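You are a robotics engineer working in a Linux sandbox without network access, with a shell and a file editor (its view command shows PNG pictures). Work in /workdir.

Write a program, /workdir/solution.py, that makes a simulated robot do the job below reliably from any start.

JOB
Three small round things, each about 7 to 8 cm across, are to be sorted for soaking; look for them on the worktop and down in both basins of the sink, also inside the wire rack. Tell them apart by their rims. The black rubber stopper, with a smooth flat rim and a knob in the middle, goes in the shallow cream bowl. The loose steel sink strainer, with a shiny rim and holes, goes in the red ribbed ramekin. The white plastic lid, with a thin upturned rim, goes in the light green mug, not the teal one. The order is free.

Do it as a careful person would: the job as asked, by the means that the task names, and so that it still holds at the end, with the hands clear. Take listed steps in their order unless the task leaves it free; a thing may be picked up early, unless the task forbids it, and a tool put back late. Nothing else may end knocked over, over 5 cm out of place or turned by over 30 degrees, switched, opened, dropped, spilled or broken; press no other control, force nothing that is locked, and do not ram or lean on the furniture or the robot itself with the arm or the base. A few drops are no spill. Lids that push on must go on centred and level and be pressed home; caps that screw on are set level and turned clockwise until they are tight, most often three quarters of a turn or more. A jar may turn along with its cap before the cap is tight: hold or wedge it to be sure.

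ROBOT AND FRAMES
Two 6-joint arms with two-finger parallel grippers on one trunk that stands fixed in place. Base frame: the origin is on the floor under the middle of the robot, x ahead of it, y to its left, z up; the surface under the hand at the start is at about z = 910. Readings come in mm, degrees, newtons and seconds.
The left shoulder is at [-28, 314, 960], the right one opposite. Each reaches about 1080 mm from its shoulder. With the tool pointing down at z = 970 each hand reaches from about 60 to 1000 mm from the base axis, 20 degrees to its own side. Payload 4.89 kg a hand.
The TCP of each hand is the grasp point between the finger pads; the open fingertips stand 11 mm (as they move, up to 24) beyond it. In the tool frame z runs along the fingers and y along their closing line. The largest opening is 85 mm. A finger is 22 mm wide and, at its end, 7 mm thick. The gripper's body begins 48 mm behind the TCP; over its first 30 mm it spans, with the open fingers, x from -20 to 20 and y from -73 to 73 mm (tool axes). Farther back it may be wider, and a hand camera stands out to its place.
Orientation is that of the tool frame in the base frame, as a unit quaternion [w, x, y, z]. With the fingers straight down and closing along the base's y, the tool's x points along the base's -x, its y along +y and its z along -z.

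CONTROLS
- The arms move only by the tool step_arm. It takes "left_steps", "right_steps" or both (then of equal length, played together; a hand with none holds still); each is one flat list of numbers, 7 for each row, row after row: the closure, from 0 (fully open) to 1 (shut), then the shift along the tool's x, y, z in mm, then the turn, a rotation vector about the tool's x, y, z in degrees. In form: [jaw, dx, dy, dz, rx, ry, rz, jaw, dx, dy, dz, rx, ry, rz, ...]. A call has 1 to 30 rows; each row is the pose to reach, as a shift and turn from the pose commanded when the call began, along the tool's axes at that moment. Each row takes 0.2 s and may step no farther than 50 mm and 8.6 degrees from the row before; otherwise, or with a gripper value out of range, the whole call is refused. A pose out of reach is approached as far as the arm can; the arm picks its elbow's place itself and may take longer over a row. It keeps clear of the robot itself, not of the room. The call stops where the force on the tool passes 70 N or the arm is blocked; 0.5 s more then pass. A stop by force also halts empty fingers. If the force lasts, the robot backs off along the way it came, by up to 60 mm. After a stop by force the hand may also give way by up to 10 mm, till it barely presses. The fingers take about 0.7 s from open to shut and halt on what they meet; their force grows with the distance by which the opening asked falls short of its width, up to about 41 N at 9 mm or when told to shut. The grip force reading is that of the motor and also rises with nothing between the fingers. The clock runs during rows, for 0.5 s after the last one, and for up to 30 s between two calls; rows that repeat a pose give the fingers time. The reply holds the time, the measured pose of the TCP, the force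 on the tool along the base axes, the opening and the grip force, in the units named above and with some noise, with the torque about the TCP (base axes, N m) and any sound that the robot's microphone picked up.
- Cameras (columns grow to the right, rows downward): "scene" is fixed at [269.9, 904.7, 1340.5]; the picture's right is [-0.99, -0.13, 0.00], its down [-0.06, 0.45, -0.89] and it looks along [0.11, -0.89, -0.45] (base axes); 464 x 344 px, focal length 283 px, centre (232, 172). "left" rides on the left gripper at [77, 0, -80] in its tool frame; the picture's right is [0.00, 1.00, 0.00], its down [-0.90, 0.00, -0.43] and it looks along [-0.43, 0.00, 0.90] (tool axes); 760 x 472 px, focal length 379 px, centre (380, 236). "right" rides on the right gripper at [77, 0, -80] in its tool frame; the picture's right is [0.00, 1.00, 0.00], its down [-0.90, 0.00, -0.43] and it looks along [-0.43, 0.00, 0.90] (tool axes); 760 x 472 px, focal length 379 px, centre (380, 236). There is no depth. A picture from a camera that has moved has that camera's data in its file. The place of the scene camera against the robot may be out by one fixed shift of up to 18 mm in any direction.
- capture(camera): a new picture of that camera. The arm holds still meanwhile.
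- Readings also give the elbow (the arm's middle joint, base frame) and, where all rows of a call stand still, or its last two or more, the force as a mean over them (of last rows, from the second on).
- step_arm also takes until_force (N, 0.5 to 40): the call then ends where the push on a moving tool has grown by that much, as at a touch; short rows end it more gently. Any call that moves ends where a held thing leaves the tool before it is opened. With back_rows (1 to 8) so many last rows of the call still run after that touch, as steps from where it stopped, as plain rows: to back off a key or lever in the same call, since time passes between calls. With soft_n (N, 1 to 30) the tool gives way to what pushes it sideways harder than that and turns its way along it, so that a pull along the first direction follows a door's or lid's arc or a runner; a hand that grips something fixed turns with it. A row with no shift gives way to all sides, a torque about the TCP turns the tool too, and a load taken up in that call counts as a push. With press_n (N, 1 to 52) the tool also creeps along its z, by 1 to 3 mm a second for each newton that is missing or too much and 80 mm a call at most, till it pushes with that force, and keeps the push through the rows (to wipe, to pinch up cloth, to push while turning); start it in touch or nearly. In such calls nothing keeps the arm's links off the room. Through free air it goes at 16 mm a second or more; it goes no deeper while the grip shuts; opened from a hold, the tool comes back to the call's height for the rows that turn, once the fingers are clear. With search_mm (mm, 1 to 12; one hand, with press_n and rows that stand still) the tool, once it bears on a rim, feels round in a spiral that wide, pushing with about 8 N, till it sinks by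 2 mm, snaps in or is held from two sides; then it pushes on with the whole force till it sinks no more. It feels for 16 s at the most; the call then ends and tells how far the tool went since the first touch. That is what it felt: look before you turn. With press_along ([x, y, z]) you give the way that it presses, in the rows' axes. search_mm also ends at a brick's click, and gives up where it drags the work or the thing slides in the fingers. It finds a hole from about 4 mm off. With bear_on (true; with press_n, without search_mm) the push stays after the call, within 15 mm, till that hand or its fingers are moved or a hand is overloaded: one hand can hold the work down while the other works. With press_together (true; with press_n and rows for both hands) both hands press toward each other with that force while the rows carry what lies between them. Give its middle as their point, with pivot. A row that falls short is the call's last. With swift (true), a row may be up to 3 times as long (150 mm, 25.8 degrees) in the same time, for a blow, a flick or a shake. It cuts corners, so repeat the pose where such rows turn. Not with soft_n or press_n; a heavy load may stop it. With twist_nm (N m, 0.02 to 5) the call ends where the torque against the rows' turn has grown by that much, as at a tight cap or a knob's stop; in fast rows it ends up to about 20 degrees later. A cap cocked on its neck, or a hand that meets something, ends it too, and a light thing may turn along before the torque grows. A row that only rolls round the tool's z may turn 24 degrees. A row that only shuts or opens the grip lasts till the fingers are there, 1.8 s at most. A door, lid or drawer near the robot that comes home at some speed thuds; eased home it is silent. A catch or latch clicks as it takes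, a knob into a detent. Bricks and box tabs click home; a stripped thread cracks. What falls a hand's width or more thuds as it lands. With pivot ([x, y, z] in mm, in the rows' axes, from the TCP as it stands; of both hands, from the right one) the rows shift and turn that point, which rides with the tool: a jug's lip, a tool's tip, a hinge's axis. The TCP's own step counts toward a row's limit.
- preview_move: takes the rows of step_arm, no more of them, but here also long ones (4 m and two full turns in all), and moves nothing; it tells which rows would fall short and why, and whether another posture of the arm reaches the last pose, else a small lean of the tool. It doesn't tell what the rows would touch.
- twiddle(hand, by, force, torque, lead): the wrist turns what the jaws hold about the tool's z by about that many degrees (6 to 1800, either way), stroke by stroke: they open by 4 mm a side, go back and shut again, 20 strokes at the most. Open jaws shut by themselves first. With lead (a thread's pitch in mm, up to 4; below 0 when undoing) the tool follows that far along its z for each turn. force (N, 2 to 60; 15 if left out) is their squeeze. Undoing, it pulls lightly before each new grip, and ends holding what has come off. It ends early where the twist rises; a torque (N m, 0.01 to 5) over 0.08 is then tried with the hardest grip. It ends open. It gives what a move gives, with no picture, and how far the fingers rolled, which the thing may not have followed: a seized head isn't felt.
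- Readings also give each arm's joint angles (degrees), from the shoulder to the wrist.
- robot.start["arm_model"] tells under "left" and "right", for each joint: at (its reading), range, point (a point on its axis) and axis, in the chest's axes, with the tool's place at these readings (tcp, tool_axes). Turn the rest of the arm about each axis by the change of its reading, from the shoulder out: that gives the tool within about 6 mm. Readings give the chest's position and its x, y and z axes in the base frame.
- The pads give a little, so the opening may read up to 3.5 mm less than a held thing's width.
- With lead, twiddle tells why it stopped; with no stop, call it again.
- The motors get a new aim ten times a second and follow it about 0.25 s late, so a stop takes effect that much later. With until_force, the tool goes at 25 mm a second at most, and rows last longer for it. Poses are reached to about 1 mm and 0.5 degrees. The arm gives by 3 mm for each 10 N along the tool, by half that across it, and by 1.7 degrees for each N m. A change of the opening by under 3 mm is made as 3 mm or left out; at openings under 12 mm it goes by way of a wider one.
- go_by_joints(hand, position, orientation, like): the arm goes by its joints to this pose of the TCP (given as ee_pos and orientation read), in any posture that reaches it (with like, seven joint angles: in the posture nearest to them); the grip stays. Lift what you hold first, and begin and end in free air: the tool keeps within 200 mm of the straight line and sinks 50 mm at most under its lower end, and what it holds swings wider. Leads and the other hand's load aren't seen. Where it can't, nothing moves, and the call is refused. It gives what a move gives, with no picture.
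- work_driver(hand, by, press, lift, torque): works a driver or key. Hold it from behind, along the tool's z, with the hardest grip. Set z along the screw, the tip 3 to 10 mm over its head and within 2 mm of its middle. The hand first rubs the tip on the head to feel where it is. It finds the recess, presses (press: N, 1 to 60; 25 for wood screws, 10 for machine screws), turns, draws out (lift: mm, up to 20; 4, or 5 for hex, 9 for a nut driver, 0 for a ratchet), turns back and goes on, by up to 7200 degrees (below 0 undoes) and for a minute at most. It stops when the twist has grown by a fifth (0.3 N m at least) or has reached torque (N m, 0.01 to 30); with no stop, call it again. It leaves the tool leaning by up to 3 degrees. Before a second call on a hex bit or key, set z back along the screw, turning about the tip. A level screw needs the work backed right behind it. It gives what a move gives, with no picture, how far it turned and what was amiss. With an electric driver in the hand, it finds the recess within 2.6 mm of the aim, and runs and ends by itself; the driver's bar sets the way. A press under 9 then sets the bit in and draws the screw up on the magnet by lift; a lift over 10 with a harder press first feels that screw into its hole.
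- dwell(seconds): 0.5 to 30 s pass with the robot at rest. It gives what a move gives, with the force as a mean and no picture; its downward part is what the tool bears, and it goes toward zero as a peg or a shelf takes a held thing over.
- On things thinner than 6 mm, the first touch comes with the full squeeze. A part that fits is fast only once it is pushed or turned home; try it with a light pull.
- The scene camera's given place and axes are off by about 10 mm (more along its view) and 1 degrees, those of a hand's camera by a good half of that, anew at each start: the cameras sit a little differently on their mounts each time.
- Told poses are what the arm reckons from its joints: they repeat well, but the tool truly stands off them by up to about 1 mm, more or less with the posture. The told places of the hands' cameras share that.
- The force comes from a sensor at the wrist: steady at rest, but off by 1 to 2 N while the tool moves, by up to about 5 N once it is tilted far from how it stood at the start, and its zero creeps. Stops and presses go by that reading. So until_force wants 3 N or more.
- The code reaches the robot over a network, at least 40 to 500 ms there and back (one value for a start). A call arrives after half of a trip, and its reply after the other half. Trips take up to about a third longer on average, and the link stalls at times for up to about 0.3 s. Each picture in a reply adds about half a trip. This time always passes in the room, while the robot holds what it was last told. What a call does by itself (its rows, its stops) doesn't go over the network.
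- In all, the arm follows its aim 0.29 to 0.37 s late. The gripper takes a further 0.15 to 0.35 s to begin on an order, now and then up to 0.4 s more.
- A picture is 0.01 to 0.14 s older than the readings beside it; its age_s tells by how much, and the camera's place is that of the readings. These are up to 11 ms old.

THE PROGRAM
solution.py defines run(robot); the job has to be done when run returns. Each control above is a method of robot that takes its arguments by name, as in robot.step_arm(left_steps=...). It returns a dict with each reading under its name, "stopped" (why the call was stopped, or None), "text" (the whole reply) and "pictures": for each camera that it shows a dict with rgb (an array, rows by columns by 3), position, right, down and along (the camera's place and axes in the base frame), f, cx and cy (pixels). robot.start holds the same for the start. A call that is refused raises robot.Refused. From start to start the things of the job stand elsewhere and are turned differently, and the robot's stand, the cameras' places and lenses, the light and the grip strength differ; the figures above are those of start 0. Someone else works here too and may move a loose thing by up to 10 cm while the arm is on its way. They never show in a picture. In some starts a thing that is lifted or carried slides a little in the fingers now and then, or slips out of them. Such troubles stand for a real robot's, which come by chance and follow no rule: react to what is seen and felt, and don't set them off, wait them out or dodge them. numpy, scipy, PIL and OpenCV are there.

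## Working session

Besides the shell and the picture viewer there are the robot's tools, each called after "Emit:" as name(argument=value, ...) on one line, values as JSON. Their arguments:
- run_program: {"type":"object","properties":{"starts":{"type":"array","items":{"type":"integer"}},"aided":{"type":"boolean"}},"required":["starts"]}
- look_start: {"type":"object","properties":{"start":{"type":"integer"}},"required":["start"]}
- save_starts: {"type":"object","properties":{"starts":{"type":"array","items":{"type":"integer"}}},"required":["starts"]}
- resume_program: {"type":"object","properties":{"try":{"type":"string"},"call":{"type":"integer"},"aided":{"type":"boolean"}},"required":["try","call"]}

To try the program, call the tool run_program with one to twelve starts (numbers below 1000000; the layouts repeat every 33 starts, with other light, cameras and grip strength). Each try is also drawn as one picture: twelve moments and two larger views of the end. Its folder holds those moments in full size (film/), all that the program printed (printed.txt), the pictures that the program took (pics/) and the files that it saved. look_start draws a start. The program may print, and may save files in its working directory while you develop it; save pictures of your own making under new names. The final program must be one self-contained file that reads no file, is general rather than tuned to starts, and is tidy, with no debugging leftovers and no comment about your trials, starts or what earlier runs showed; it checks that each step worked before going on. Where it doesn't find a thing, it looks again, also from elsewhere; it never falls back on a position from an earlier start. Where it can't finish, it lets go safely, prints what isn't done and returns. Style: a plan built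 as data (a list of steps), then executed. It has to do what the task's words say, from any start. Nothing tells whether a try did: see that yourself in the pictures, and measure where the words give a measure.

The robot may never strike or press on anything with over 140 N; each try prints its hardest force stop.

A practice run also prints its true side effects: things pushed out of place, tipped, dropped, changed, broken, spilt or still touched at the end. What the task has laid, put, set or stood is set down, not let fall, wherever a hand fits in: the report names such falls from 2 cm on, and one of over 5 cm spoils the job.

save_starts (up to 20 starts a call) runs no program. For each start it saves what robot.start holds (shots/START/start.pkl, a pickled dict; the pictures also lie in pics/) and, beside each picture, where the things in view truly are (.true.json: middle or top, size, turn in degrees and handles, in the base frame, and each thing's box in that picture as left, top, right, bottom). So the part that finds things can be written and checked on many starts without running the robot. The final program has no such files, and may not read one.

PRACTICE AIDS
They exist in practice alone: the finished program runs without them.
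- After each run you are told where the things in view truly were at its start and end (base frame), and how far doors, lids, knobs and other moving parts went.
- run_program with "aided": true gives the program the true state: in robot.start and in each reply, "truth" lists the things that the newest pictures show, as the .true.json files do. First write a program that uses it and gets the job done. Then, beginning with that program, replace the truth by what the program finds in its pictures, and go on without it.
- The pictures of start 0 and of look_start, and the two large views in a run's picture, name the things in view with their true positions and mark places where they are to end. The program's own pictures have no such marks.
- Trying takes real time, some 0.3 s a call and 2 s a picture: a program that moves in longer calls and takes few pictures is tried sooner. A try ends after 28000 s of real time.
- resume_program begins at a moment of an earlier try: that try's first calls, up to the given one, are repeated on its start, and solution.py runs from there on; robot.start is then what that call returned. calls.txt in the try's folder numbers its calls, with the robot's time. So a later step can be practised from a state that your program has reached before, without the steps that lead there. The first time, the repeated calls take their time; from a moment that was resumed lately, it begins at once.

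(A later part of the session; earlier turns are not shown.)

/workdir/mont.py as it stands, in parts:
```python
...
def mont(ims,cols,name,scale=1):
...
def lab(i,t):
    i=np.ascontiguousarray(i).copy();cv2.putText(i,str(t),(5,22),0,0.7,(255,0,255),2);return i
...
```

Emit:
run_program(starts=[990,991,992,993,994,995,996,997,998,999,1000,1001])

```text
start 990: the program ran to its end; ended at 325 s after 98 calls; force stops 0; side effects: none; picture: runs/019_start990/film.png
truly, at the start (base frame, mm): sink stopper middle [512.0, 368.0, 650.0], turned -121.0 degrees; cream bowl middle [662.0, -295.0, 932.0], turned -148.0 degrees; sink strainer middle [637.0, -27.0, 671.0], turned -90.0 degrees; ramekin middle [352.0, -557.0, 933.0], turned -38.0 degrees; plastic lid middle [383.0, -438.0, 915.0], turned -111.0 degrees; green mug middle [623.0, -609.0, 955.0], turned 180.0 degrees; serving spoon middle [461.0, -56.0, 742.0], turned -128.0 degrees
truly, at the end (base frame, mm): sink stopper middle [662.0, -296.0, 929.0], turned -178.0 degrees; cream bowl middle [662.0, -295.0, 932.0], turned -148.0 degrees; sink strainer middle [352.0, -558.0, 951.0], turned -139.0 degrees; ramekin middle [352.0, -557.0, 933.0], turned -38.0 degrees; green mug middle [623.0, -609.0, 955.0], turned 179.0 degrees
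truly, parts that move: tap lever turns from 0 (shut) to 30 (open) degrees: -0 at the start, -0 to -0 on the way, -0 at the end; temperature collar turns from 0 (shut) to 90 (open) degrees: -0 at the start, -0 to -0 on the way, -0 at the end; tap spout turns from 0 (shut) to 60 (open) degrees: 0 at the start, 0 to 0 on the way, 0 at the end; grinding plate turns from 0 (shut) to 360 (open) degrees: 0 at the start, 0 to 0 on the way, 0 at the end; disposer button slides from 0 (shut) to 5 (open) mm: -0 at the start, -0 to -0 on the way, -0 at the end
the plastic lid is in the light green mug
the sink stopper is in the cream bowl
the sink strainer is in the red ramekin

start 991: the program ran to its end; ended at 314 s after 91 calls; force stops 0; side effects: none; picture: runs/019_start991/film.png
truly, at the start (base frame, mm): sink stopper middle [901.0, 427.0, 650.0], turned -48.0 degrees; cream bowl middle [621.0, -220.0, 932.0], turned -90.0 degrees; sink strainer middle [787.0, 23.0, 671.0], turned -90.0 degrees; ramekin middle [471.0, -276.0, 933.0], turned -179.0 degrees; plastic lid middle [429.0, -377.0, 915.0], turned 89.0 degrees; green mug middle [589.0, -604.0, 955.0], turned -33.0 degrees
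truly, at the end (base frame, mm): sink stopper middle [620.0, -220.0, 929.0], turned -93.0 degrees; cream bowl middle [621.0, -220.0, 932.0], turned -90.0 degrees; sink strainer middle [471.0, -277.0, 951.0], turned -90.0 degrees; ramekin middle [471.0, -276.0, 933.0], turned -179.0 degrees; plastic lid middle [574.0, -594.0, 922.0], turned 76.0 degrees; green mug middle [589.0, -604.0, 955.0], turned -33.0 degrees
truly, parts that move: dishwasher program dial turns from 0 (shut) to 240 (open) degrees: 0 at the start, 0 to 0 on the way, 0 at the end; tap lever turns from 0 (shut) to 30 (open) degrees: -0 at the start, -0 to -0 on the way, -0 at the end; temperature collar turns from 0 (shut) to 90 (open) degrees: -0 at the start, -0 to -0 on the way, -0 at the end; tap spout turns from 0 (shut) to 60 (open) degrees: 0 at the start, 0 to 0 on the way, 0 at the end; grinding plate turns from 0 (shut) to 360 (open) degrees: 0 at the start, 0 to 0 on the way, 0 at the end; right sink cupboard door turns from 0 (shut) to 108 (open) degrees: 0 at the start, 0 to 0 on the way, 0 at the end
the plastic lid is in the light green mug
the sink stopper is in the cream bowl
the sink strainer is in the red ramekin

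start 992: the program ran to its end; ended at 377 s after 99 calls; force stops 0; side effects: none; picture: runs/019_start992/film.png
truly, at the start (base frame, mm): sink stopper middle [547.0, 312.0, 650.0], turned 121.0 degrees; cream bowl middle [676.0, -415.0, 932.0], turned 75.0 degrees; sink strainer middle [737.0, -127.0, 671.0], turned -90.0 degrees; ramekin middle [477.0, -546.0, 933.0], turned -108.0 degrees; plastic lid middle [393.0, -171.0, 915.0], turned -151.0 degrees; green mug middle [654.0, -634.0, 955.0], turned 160.0 degrees
truly, at the end (base frame, mm): sink stopper middle [677.0, -415.0, 929.0], turned 70.0 degrees; cream bowl middle [676.0, -415.0, 932.0], turned 75.0 degrees; sink strainer middle [478.0, -546.0, 951.0], turned -142.0 degrees; ramekin middle [477.0, -546.0, 933.0], turned -108.0 degrees; green mug middle [654.0, -634.0, 955.0], turned 160.0 degrees
truly, parts that move: tap lever turns from 0 (shut) to 30 (open) degrees: -0 at the start, -0 to -0 on the way, -0 at the end; temperature collar turns from 0 (shut) to 90 (open) degrees: -0 at the start, -0 to -0 on the way, -0 at the end; tap spout turns from 0 (shut) to 60 (open) degrees: 0 at the start, 0 to 0 on the way, 0 at the end; soap pump slides from 0 (shut) to 13 (open) mm: -0 at the start, -0 to -0 on the way, -0 at the end; grinding plate turns from 0 (shut) to 360 (open) degrees: 0 at the start, 0 to 0 on the way, 0 at the end; disposer button slides from 0 (shut) to 5 (open) mm: -0 at the start, -0 to -0 on the way, -0 at the end
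the plastic lid is in the light green mug
the sink stopper is in the cream bowl
the sink strainer is in the red ramekin

start 993: the program ran to its end; ended at 322 s after 95 calls; force stops 0; side effects: none; picture: runs/019_start993/film.png
truly, at the start (base frame, mm): sink stopper middle [517.0, 312.0, 650.0], turned -132.0 degrees; cream bowl middle [593.0, -470.0, 932.0], turned -90.0 degrees; sink strainer middle [637.0, -227.0, 671.0], turned -90.0 degrees; ramekin middle [316.0, -551.0, 933.0], turned -28.0 degrees; plastic lid middle [296.0, -363.0, 915.0], turned 120.0 degrees; green mug middle [856.0, -529.0, 955.0], turned 142.0 degrees; tap spout middle [780.0, 88.0, 1233.0], turned to 0.0 degrees (shut 0.0, open 60.0)
truly, at the end (base frame, mm): sink stopper middle [593.0, -471.0, 929.0], turned 156.0 degrees; cream bowl middle [593.0, -470.0, 932.0], turned -90.0 degrees; sink strainer middle [324.0, -551.0, 946.0], turned -141.0 degrees; ramekin middle [317.0, -551.0, 933.0], turned -27.0 degrees; green mug middle [856.0, -529.0, 955.0], turned 142.0 degrees
truly, parts that move: tap spout turns from 0 (shut) to 60 (open) degrees: 0 at the start, 0 to 0 on the way, 0 at the end; disposer button slides from 0 (shut) to 5 (open) mm: -0 at the start, -0 to -0 on the way, -0 at the end; grinding plate turns from 0 (shut) to 360 (open) degrees: 0 at the start, 0 to 0 on the way, 0 at the end
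the plastic lid slipped out of the fingers
the plastic lid is in the light green mug
the sink stopper is in the cream bowl
the sink strainer is in the red ramekin

start 994: the program ran to its end; ended at 415 s after 121 calls; force stops 0; side effects: none; picture: runs/019_start994/film.png
truly, at the start (base frame, mm): sink stopper middle [907.0, 462.0, 650.0], turned -156.0 degrees; cream bowl middle [798.0, -459.0, 932.0], turned -76.0 degrees; sink strainer middle [837.0, -77.0, 671.0], turned -90.0 degrees; ramekin middle [524.0, -696.0, 933.0], turned -152.0 degrees; plastic lid middle [491.0, -425.0, 915.0], turned -58.0 degrees; green mug middle [715.0, -711.0, 955.0], turned 151.0 degrees
truly, at the end (base frame, mm): sink stopper middle [797.0, -459.0, 929.0], turned 115.0 degrees; cream bowl middle [798.0, -459.0, 932.0], turned -76.0 degrees; sink strainer middle [524.0, -696.0, 951.0], turned -150.0 degrees; ramekin middle [524.0, -696.0, 933.0], turned -152.0 degrees; green mug middle [715.0, -711.0, 955.0], turned 151.0 degrees
truly, parts that move: dishwasher program dial turns from 0 (shut) to 240 (open) degrees: 0 at the start, 0 to 0 on the way, 0 at the end; tap lever turns from 0 (shut) to 30 (open) degrees: -0 at the start, -0 to -0 on the way, -0 at the end; temperature collar turns from 0 (shut) to 90 (open) degrees: -0 at the start, -0 to -0 on the way, -0 at the end; tap spout turns from 0 (shut) to 60 (open) degrees: 0 at the start, 0 to 0 on the way, 0 at the end; soap pump slides from 0 (shut) to 13 (open) mm: -0 at the start, -0 to -0 on the way, -0 at the end; grinding plate turns from 0 (shut) to 360 (open) degrees: 0 at the start, 0 to 0 on the way, 0 at the end
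the fingers missed the plastic lid
the plastic lid is in the light green mug
the sink stopper is in the cream bowl
the sink strainer is in the red ramekin

start 995: the program ran to its end; ended at 432 s after 119 calls; force stops 0; side effects: none; picture: runs/019_start995/film.png
truly, at the start (base frame, mm): sink stopper middle [801.0, 409.0, 650.0], turned 60.0 degrees; cream bowl middle [739.0, -351.0, 932.0], turned -57.0 degrees; sink strainer middle [787.0, -77.0, 671.0], turned -90.0 degrees; ramekin middle [581.0, -691.0, 933.0], turned -63.0 degrees; plastic lid middle [490.0, -401.0, 915.0], turned -72.0 degrees; green mug middle [718.0, -714.0, 955.0], turned 104.0 degrees
truly, at the end (base frame, mm): sink stopper middle [739.0, -352.0, 929.0], turned -6.0 degrees; cream bowl middle [739.0, -351.0, 932.0], turned -57.0 degrees; sink strainer middle [583.0, -690.0, 951.0], turned -145.0 degrees; ramekin middle [581.0, -692.0, 933.0], turned -63.0 degrees; green mug middle [718.0, -714.0, 955.0], turned 104.0 degrees
truly, parts that move: dishwasher program dial turns from 0 (shut) to 240 (open) degrees: 0 at the start, 0 to 0 on the way, 0 at the end; tap lever turns from 0 (shut) to 30 (open) degrees: -0 at the start, -0 to -0 on the way, -0 at the end; temperature collar turns from 0 (shut) to 90 (open) degrees: -0 at the start, -0 to -0 on the way, -0 at the end; tap spout turns from 0 (shut) to 60 (open) degrees: 0 at the start, 0 to 0 on the way, 0 at the end; soap pump slides from 0 (shut) to 13 (open) mm: -0 at the start, -0 to -0 on the way, -0 at the end; grinding plate turns from 0 (shut) to 360 (open) degrees: 0 at the start, 0 to 0 on the way, 0 at the end; left sink cupboard door turns from 0 (shut) to 108 (open) degrees: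 0 at the start, 0 to 0 on the way, 0 at the end; right sink cupboard door turns from 0 (shut) to 108 (open) degrees: 0 at the start, 0 to 0 on the way, 0 at the end
the fingers missed the plastic lid
the plastic lid slipped out of the fingers
the plastic lid is in the light green mug
the sink stopper is in the cream bowl
the sink strainer is in the red ramekin

start 996: the program ran to its end; ended at 454 s after 123 calls; force stops 0; side effects: none; picture: runs/019_start996/film.png
truly, at the start (base frame, mm): sink stopper middle [958.0, 345.0, 650.0], turned 155.0 degrees; cream bowl middle [795.0, -487.0, 932.0], turned -10.0 degrees; sink strainer middle [837.0, -27.0, 671.0], turned -90.0 degrees; ramekin middle [568.0, -461.0, 933.0], turned -22.0 degrees; plastic lid middle [718.0, -174.0, 915.0], turned -170.0 degrees; green mug middle [880.0, -651.0, 955.0], turned -4.0 degrees
truly, at the end (base frame, mm): sink stopper middle [796.0, -488.0, 929.0], turned 106.0 degrees; cream bowl middle [795.0, -487.0, 932.0], turned -10.0 degrees; sink strainer middle [569.0, -464.0, 950.0], turned -109.0 degrees; ramekin middle [568.0, -461.0, 933.0], turned -22.0 degrees; green mug middle [880.0, -651.0, 955.0], turned -4.0 degrees
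truly, parts that move: dishwasher program dial turns from 0 (shut) to 240 (open) degrees: 0 at the start, 0 to 0 on the way, 0 at the end; tap lever turns from 0 (shut) to 30 (open) degrees: -0 at the start, -0 to -0 on the way, -0 at the end; temperature collar turns from 0 (shut) to 90 (open) degrees: -0 at the start, -0 to -0 on the way, -0 at the end; tap spout turns from 0 (shut) to 60 (open) degrees: 0 at the start, 0 to 0 on the way, 0 at the end; soap pump slides from 0 (shut) to 13 (open) mm: -0 at the start, -0 to -0 on the way, -0 at the end; disposer button slides from 0 (shut) to 5 (open) mm: -0 at the start, -0 to -0 on the way, -0 at the end; grinding plate turns from 0 (shut) to 360 (open) degrees: 0 at the start, 0 to 0 on the way, 0 at the end
the plastic lid slipped out of the fingers
the plastic lid is in the light green mug
the sink stopper is in the cream bowl
the sink strainer is in the red ramekin

start 997: the program ran to its end; ended at 379 s after 110 calls; force stops 0; side effects: none; picture: runs/019_start997/film.png
truly, at the start (base frame, mm): sink stopper middle [850.0, 426.0, 650.0], turned 153.0 degrees; cream bowl middle [780.0, -251.0, 932.0], turned 18.0 degrees; sink strainer middle [787.0, 23.0, 671.0], turned -90.0 degrees; ramekin middle [584.0, -531.0, 933.0], turned -64.0 degrees; plastic lid middle [498.0, -91.0, 915.0], turned 176.0 degrees; green mug middle [748.0, -605.0, 955.0], turned 114.0 degrees
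truly, at the end (base frame, mm): sink stopper middle [781.0, -254.0, 929.0], turned 107.0 degrees; cream bowl middle [780.0, -251.0, 932.0], turned 18.0 degrees; sink strainer middle [585.0, -532.0, 951.0], turned -120.0 degrees; ramekin middle [584.0, -531.0, 933.0], turned -64.0 degrees; green mug middle [748.0, -605.0, 955.0], turned 114.0 degrees
truly, parts that move: tap lever turns from 0 (shut) to 30 (open) degrees: -0 at the start, -0 to -0 on the way, -0 at the end; temperature collar turns from 0 (shut) to 90 (open) degrees: -0 at the start, -0 to -0 on the way, -0 at the end; tap spout turns from 0 (shut) to 60 (open) degrees: 0 at the start, 0 to 0 on the way, 0 at the end; soap pump slides from 0 (shut) to 13 (open) mm: -0 at the start, -0 to -0 on the way, -0 at the end; grinding plate turns from 0 (shut) to 360 (open) degrees: 0 at the start, 0 to 0 on the way, 0 at the end
the fingers missed the sink strainer
the plastic lid is in the light green mug
the sink stopper is in the cream bowl
the sink strainer is in the red ramekin

start 998: the program ran to its end; ended at 378 s after 107 calls; force stops 0; side effects: none; picture: runs/019_start998/film.png
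truly, at the start (base frame, mm): sink stopper middle [897.0, 542.0, 650.0], turned -106.0 degrees; cream bowl middle [817.0, -259.0, 932.0], turned -109.0 degrees; sink strainer middle [838.0, 23.0, 671.0], turned -90.0 degrees; ramekin middle [509.0, -339.0, 933.0], turned -86.0 degrees; plastic lid middle [649.0, -116.0, 915.0], turned -68.0 degrees; green mug middle [729.0, -554.0, 955.0], turned 150.0 degrees
truly, at the end (base frame, mm): sink stopper middle [817.0, -259.0, 929.0], turned 180.0 degrees; cream bowl middle [817.0, -259.0, 932.0], turned -109.0 degrees; sink strainer middle [511.0, -337.0, 951.0], turned -121.0 degrees; ramekin middle [509.0, -338.0, 933.0], turned -86.0 degrees; green mug middle [730.0, -554.0, 955.0], turned 150.0 degrees
truly, parts that move: dishwasher program dial turns from 0 (shut) to 240 (open) degrees: 0 at the start, 0 to 0 on the way, 0 at the end; tap lever turns from 0 (shut) to 30 (open) degrees: -0 at the start, -0 to -0 on the way, -0 at the end; temperature collar turns from 0 (shut) to 90 (open) degrees: -0 at the start, -0 to -0 on the way, -0 at the end; tap spout turns from 0 (shut) to 60 (open) degrees: 0 at the start, 0 to 0 on the way, 0 at the end; grinding plate turns from 0 (shut) to 360 (open) degrees: 0 at the start, 0 to 0 on the way, 0 at the end; right sink cupboard door turns from 0 (shut) to 108 (open) degrees: 0 at the start, 0 to 0 on the way, 0 at the end
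the plastic lid is in the light green mug
the sink stopper is in the cream bowl
the sink strainer is in the red ramekin

start 999: the program ran to its end; ended at 360 s after 109 calls; force stops 0; side effects: none; picture: runs/019_start999/film.png
truly, at the start (base frame, mm): sink stopper middle [755.0, 848.0, 650.0], turned 104.0 degrees; cream bowl middle [819.0, -64.0, 932.0], turned -87.0 degrees; sink strainer middle [738.0, 273.0, 671.0], turned -90.0 degrees; ramekin middle [442.0, -199.0, 933.0], turned -162.0 degrees; plastic lid middle [382.0, 322.0, 915.0], turned 127.0 degrees; green mug middle [606.0, -64.0, 955.0], turned 171.0 degrees; tap spout middle [880.0, 588.0, 1233.0], turned to 0.0 degrees (shut 0.0, open 60.0)
truly, at the end (base frame, mm): sink stopper middle [820.0, -65.0, 929.0], turned 29.0 degrees; cream bowl middle [819.0, -64.0, 932.0], turned -87.0 degrees; sink strainer middle [442.0, -201.0, 951.0], turned -134.0 degrees; ramekin middle [442.0, -199.0, 933.0], turned -162.0 degrees; green mug middle [606.0, -64.0, 955.0], turned 171.0 degrees
truly, parts that move: tap spout turns from 0 (shut) to 60 (open) degrees: 0 at the start, 0 to 0 on the way, 0 at the end; disposer button slides from 0 (shut) to 5 (open) mm: -0 at the start, -0 to -0 on the way, -0 at the end; grinding plate turns from 0 (shut) to 360 (open) degrees: 0 at the start, 0 to 0 on the way, 0 at the end
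the plastic lid is in the light green mug
the sink stopper is in the cream bowl
the sink strainer is in the red ramekin

start 1000: the program ran to its end; ended at 933 s after 274 calls; force stops 0; side effects: none; picture: runs/019_start1000/film.png
truly, at the start (base frame, mm): sink stopper middle [703.0, 441.0, 650.0], turned 128.0 degrees; cream bowl middle [653.0, -298.0, 932.0], turned 45.0 degrees; sink strainer middle [787.0, -27.0, 671.0], turned -90.0 degrees; ramekin middle [559.0, -499.0, 933.0], turned 120.0 degrees; plastic lid middle [444.0, -96.0, 915.0], turned 57.0 degrees; green mug middle [865.0, -297.0, 955.0], turned -8.0 degrees
truly, at the end (base frame, mm): sink stopper middle [650.0, -297.0, 929.0], turned -154.0 degrees; cream bowl middle [653.0, -298.0, 932.0], turned 45.0 degrees; sink strainer middle [557.0, -497.0, 951.0], turned -64.0 degrees; ramekin middle [560.0, -498.0, 933.0], turned 122.0 degrees; green mug middle [865.0, -297.0, 955.0], turned -8.0 degrees
truly, parts that move: dishwasher program dial turns from 0 (shut) to 240 (open) degrees: 0 at the start, 0 to 0 on the way, 0 at the end; tap lever turns from 0 (shut) to 30 (open) degrees: -0 at the start, -0 to -0 on the way, -0 at the end; temperature collar turns from 0 (shut) to 90 (open) degrees: -0 at the start, -0 to -0 on the way, -0 at the end; tap spout turns from 0 (shut) to 60 (open) degrees: 0 at the start, 0 to 0 on the way, 0 at the end; soap pump slides from 0 (shut) to 13 (open) mm: -0 at the start, -0 to -0 on the way, -0 at the end; disposer button slides from 0 (shut) to 5 (open) mm: -0 at the start, -0 to -0 on the way, -0 at the end; grinding plate turns from 0 (shut) to 360 (open) degrees: 0 at the start, 0 to 0 on the way, 0 at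 the end
the sink stopper slipped out of the fingers
the sink stopper is not where it was
the sink stopper is not where it was
the fingers missed the sink stopper
the fingers missed the sink stopper
the sink stopper is not where it was
the sink stopper is not where it was
the fingers missed the sink stopper
the fingers missed the sink stopper
the fingers missed the sink stopper
the sink stopper would not go in
the red ramekin is not where it was
the plastic lid is in the light green mug
the sink stopper is in the cream bowl
the sink strainer is in the red ramekin

start 1001: the program ran to its end; ended at 341 s after 100 calls; force stops 0; side effects: none; picture: runs/019_start1001/film.png
truly, at the start (base frame, mm): sink stopper middle [859.0, 467.0, 650.0], turned 111.0 degrees; cream bowl middle [803.0, -391.0, 932.0], turned 14.0 degrees; sink strainer middle [837.0, -27.0, 671.0], turned -90.0 degrees; ramekin middle [571.0, -407.0, 933.0], turned 30.0 degrees; plastic lid middle [704.0, -172.0, 915.0], turned -176.0 degrees; green mug middle [733.0, -613.0, 955.0], turned 43.0 degrees
truly, at the end (base frame, mm): sink stopper middle [802.0, -391.0, 929.0], turned 45.0 degrees; cream bowl middle [803.0, -391.0, 932.0], turned 14.0 degrees; sink strainer middle [569.0, -406.0, 951.0], turned -45.0 degrees; ramekin middle [571.0, -407.0, 933.0], turned 30.0 degrees; green mug middle [733.0, -613.0, 955.0], turned 43.0 degrees
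truly, parts that move: disposer button slides from 0 (shut) to 5 (open) mm: -0 at the start, -0 to -0 on the way, -0 at the end; tap spout turns from 0 (shut) to 60 (open) degrees: 0 at the start, 0 to 0 on the way, 0 at the end; grinding plate turns from 0 (shut) to 360 (open) degrees: 0 at the start, 0 to 0 on the way, 0 at the end
the plastic lid is in the light green mug
the sink stopper is in the cream bowl
the sink strainer is in the red ramekin
```

```bash
cd /workdir; ls runs/019_start990 runs/019_start990/pics | head -30; cat mont.py; cat > endv.py <<'E'
import sys,glob,cv2,numpy as np
from PIL import Image
from mont import *
ims=[]
for d in sorted(glob.glob(f'runs/{sys.argv[1]}_start*'),key=lambda d:int(d.split('start')[1])):
    P=sorted(glob.glob(d+'/pics/*.png'))
    for p in P[-3:]:
        ims.append(lab(np.ascontiguousarray(np.array(Image.open(p).convert('RGB'))[20:300,230:530]),d.split('start')[1]))
mont(ims,6,'v/a.png',0.95)
E
python3 endv.py 019
```

```text
runs/019_start990:
calls.txt
film
film.png
pics
printed.txt
solution.py

runs/019_start990/pics:
000_left.json
000_left.png
000_right.json
000_right.png
000_scene.json
000_scene.png
004_right.json
004_right.png
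007_right.json
007_right.png
009_right.json
009_right.png
012_right.json
012_right.png
017_left.json
017_left.png
020_left.json
020_left.png
023_left.json
023_left.png
026_left.json
import pickle,sys,cv2,numpy as np
def mont(ims,cols,name,scale=1):
    ims=[cv2.resize(i,None,fx=scale,fy=scale,interpolation=cv2.INTER_AREA if scale<1 else cv2.INTER_CUBIC) for i in ims]
    h=max(i.shape[0] for i in ims);w=max(i.shape[1] for i in ims)
    rows=(len(ims)+cols-1)//cols
    M=np.zeros((rows*h,cols*w,3),np.uint8)
    for k,i in enumerate(ims):
        if i.ndim==2: i=np.dstack([i]*3)
        M[k//cols*h:k//cols*h+i.shape[0],k%cols*w:k%cols*w+i.shape[1]]=i
    cv2.imwrite(name,M[...,::-1])
def lab(i,t):
    i=np.ascontiguousarray(i).copy();cv2.putText(i,str(t),(5,22),0,0.7,(255,0,255),2);return i
if __name__=='__main__':
    for a in range(0,33,3):
        ims=[]
        for s in range(a,a+3):
            d=pickle.load(open(f'shots/{s}/start.pkl','rb'))
            ims+= [lab(d['pictures'][c]['rgb'],s) for c in('right','left')]
        mont(ims,2,f'v/m{a}.png')
    for a in (0,12,24):
        mont([lab(pickle.load(open(f'shots/{s}/start.pkl','rb'))['pictures']['scene']['rgb'],s) for s in range(a,a+12)],4,f'v/s{a}.png')
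```

View /workdir/v/a.png

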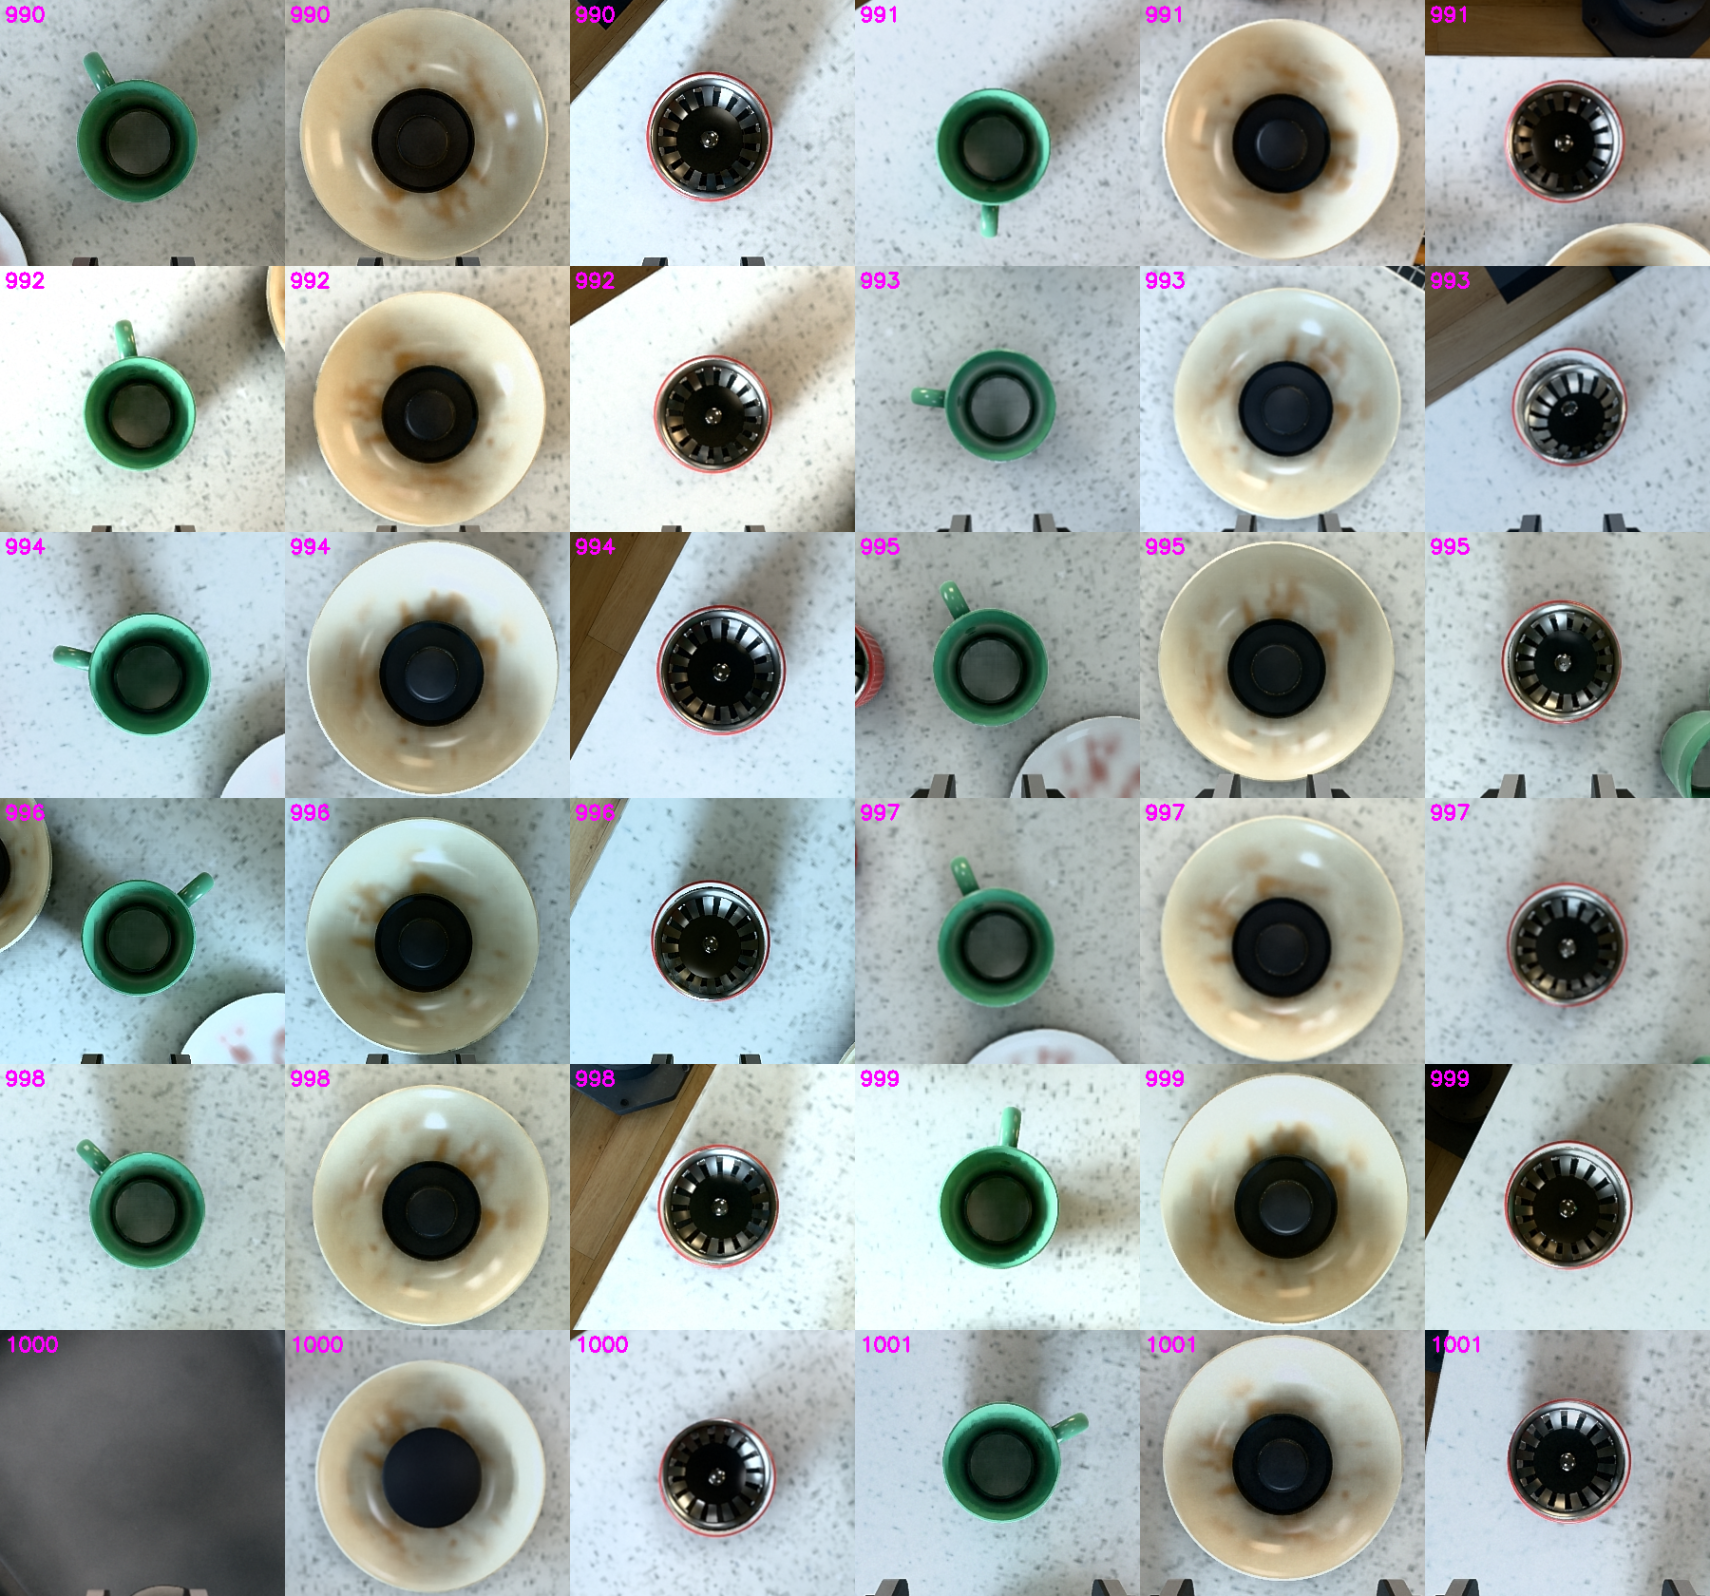

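```bash
cd /workdir; cat > pv.py <<'E'
import sys,glob,cv2,numpy as np
from PIL import Image
from mont import *
P=sorted(glob.glob(f'runs/{sys.argv[1]}/pics/*.png'))[3:]
P=[P[i] for i in eval('np.r_['+sys.argv[2]+']') if i<len(P)];n=len(P);cols=5 if n>16 else 4 if n>6 else 3 if n>4 else 2
mont([lab(np.array(Image.open(p).convert('RGB')),p.split('/')[-1][:-4]) for p in P],cols,'v/a.png',min(1,1750/760/cols))
E
python3 pv.py 019_start1000 -16:0
```

```text
(no output)
```

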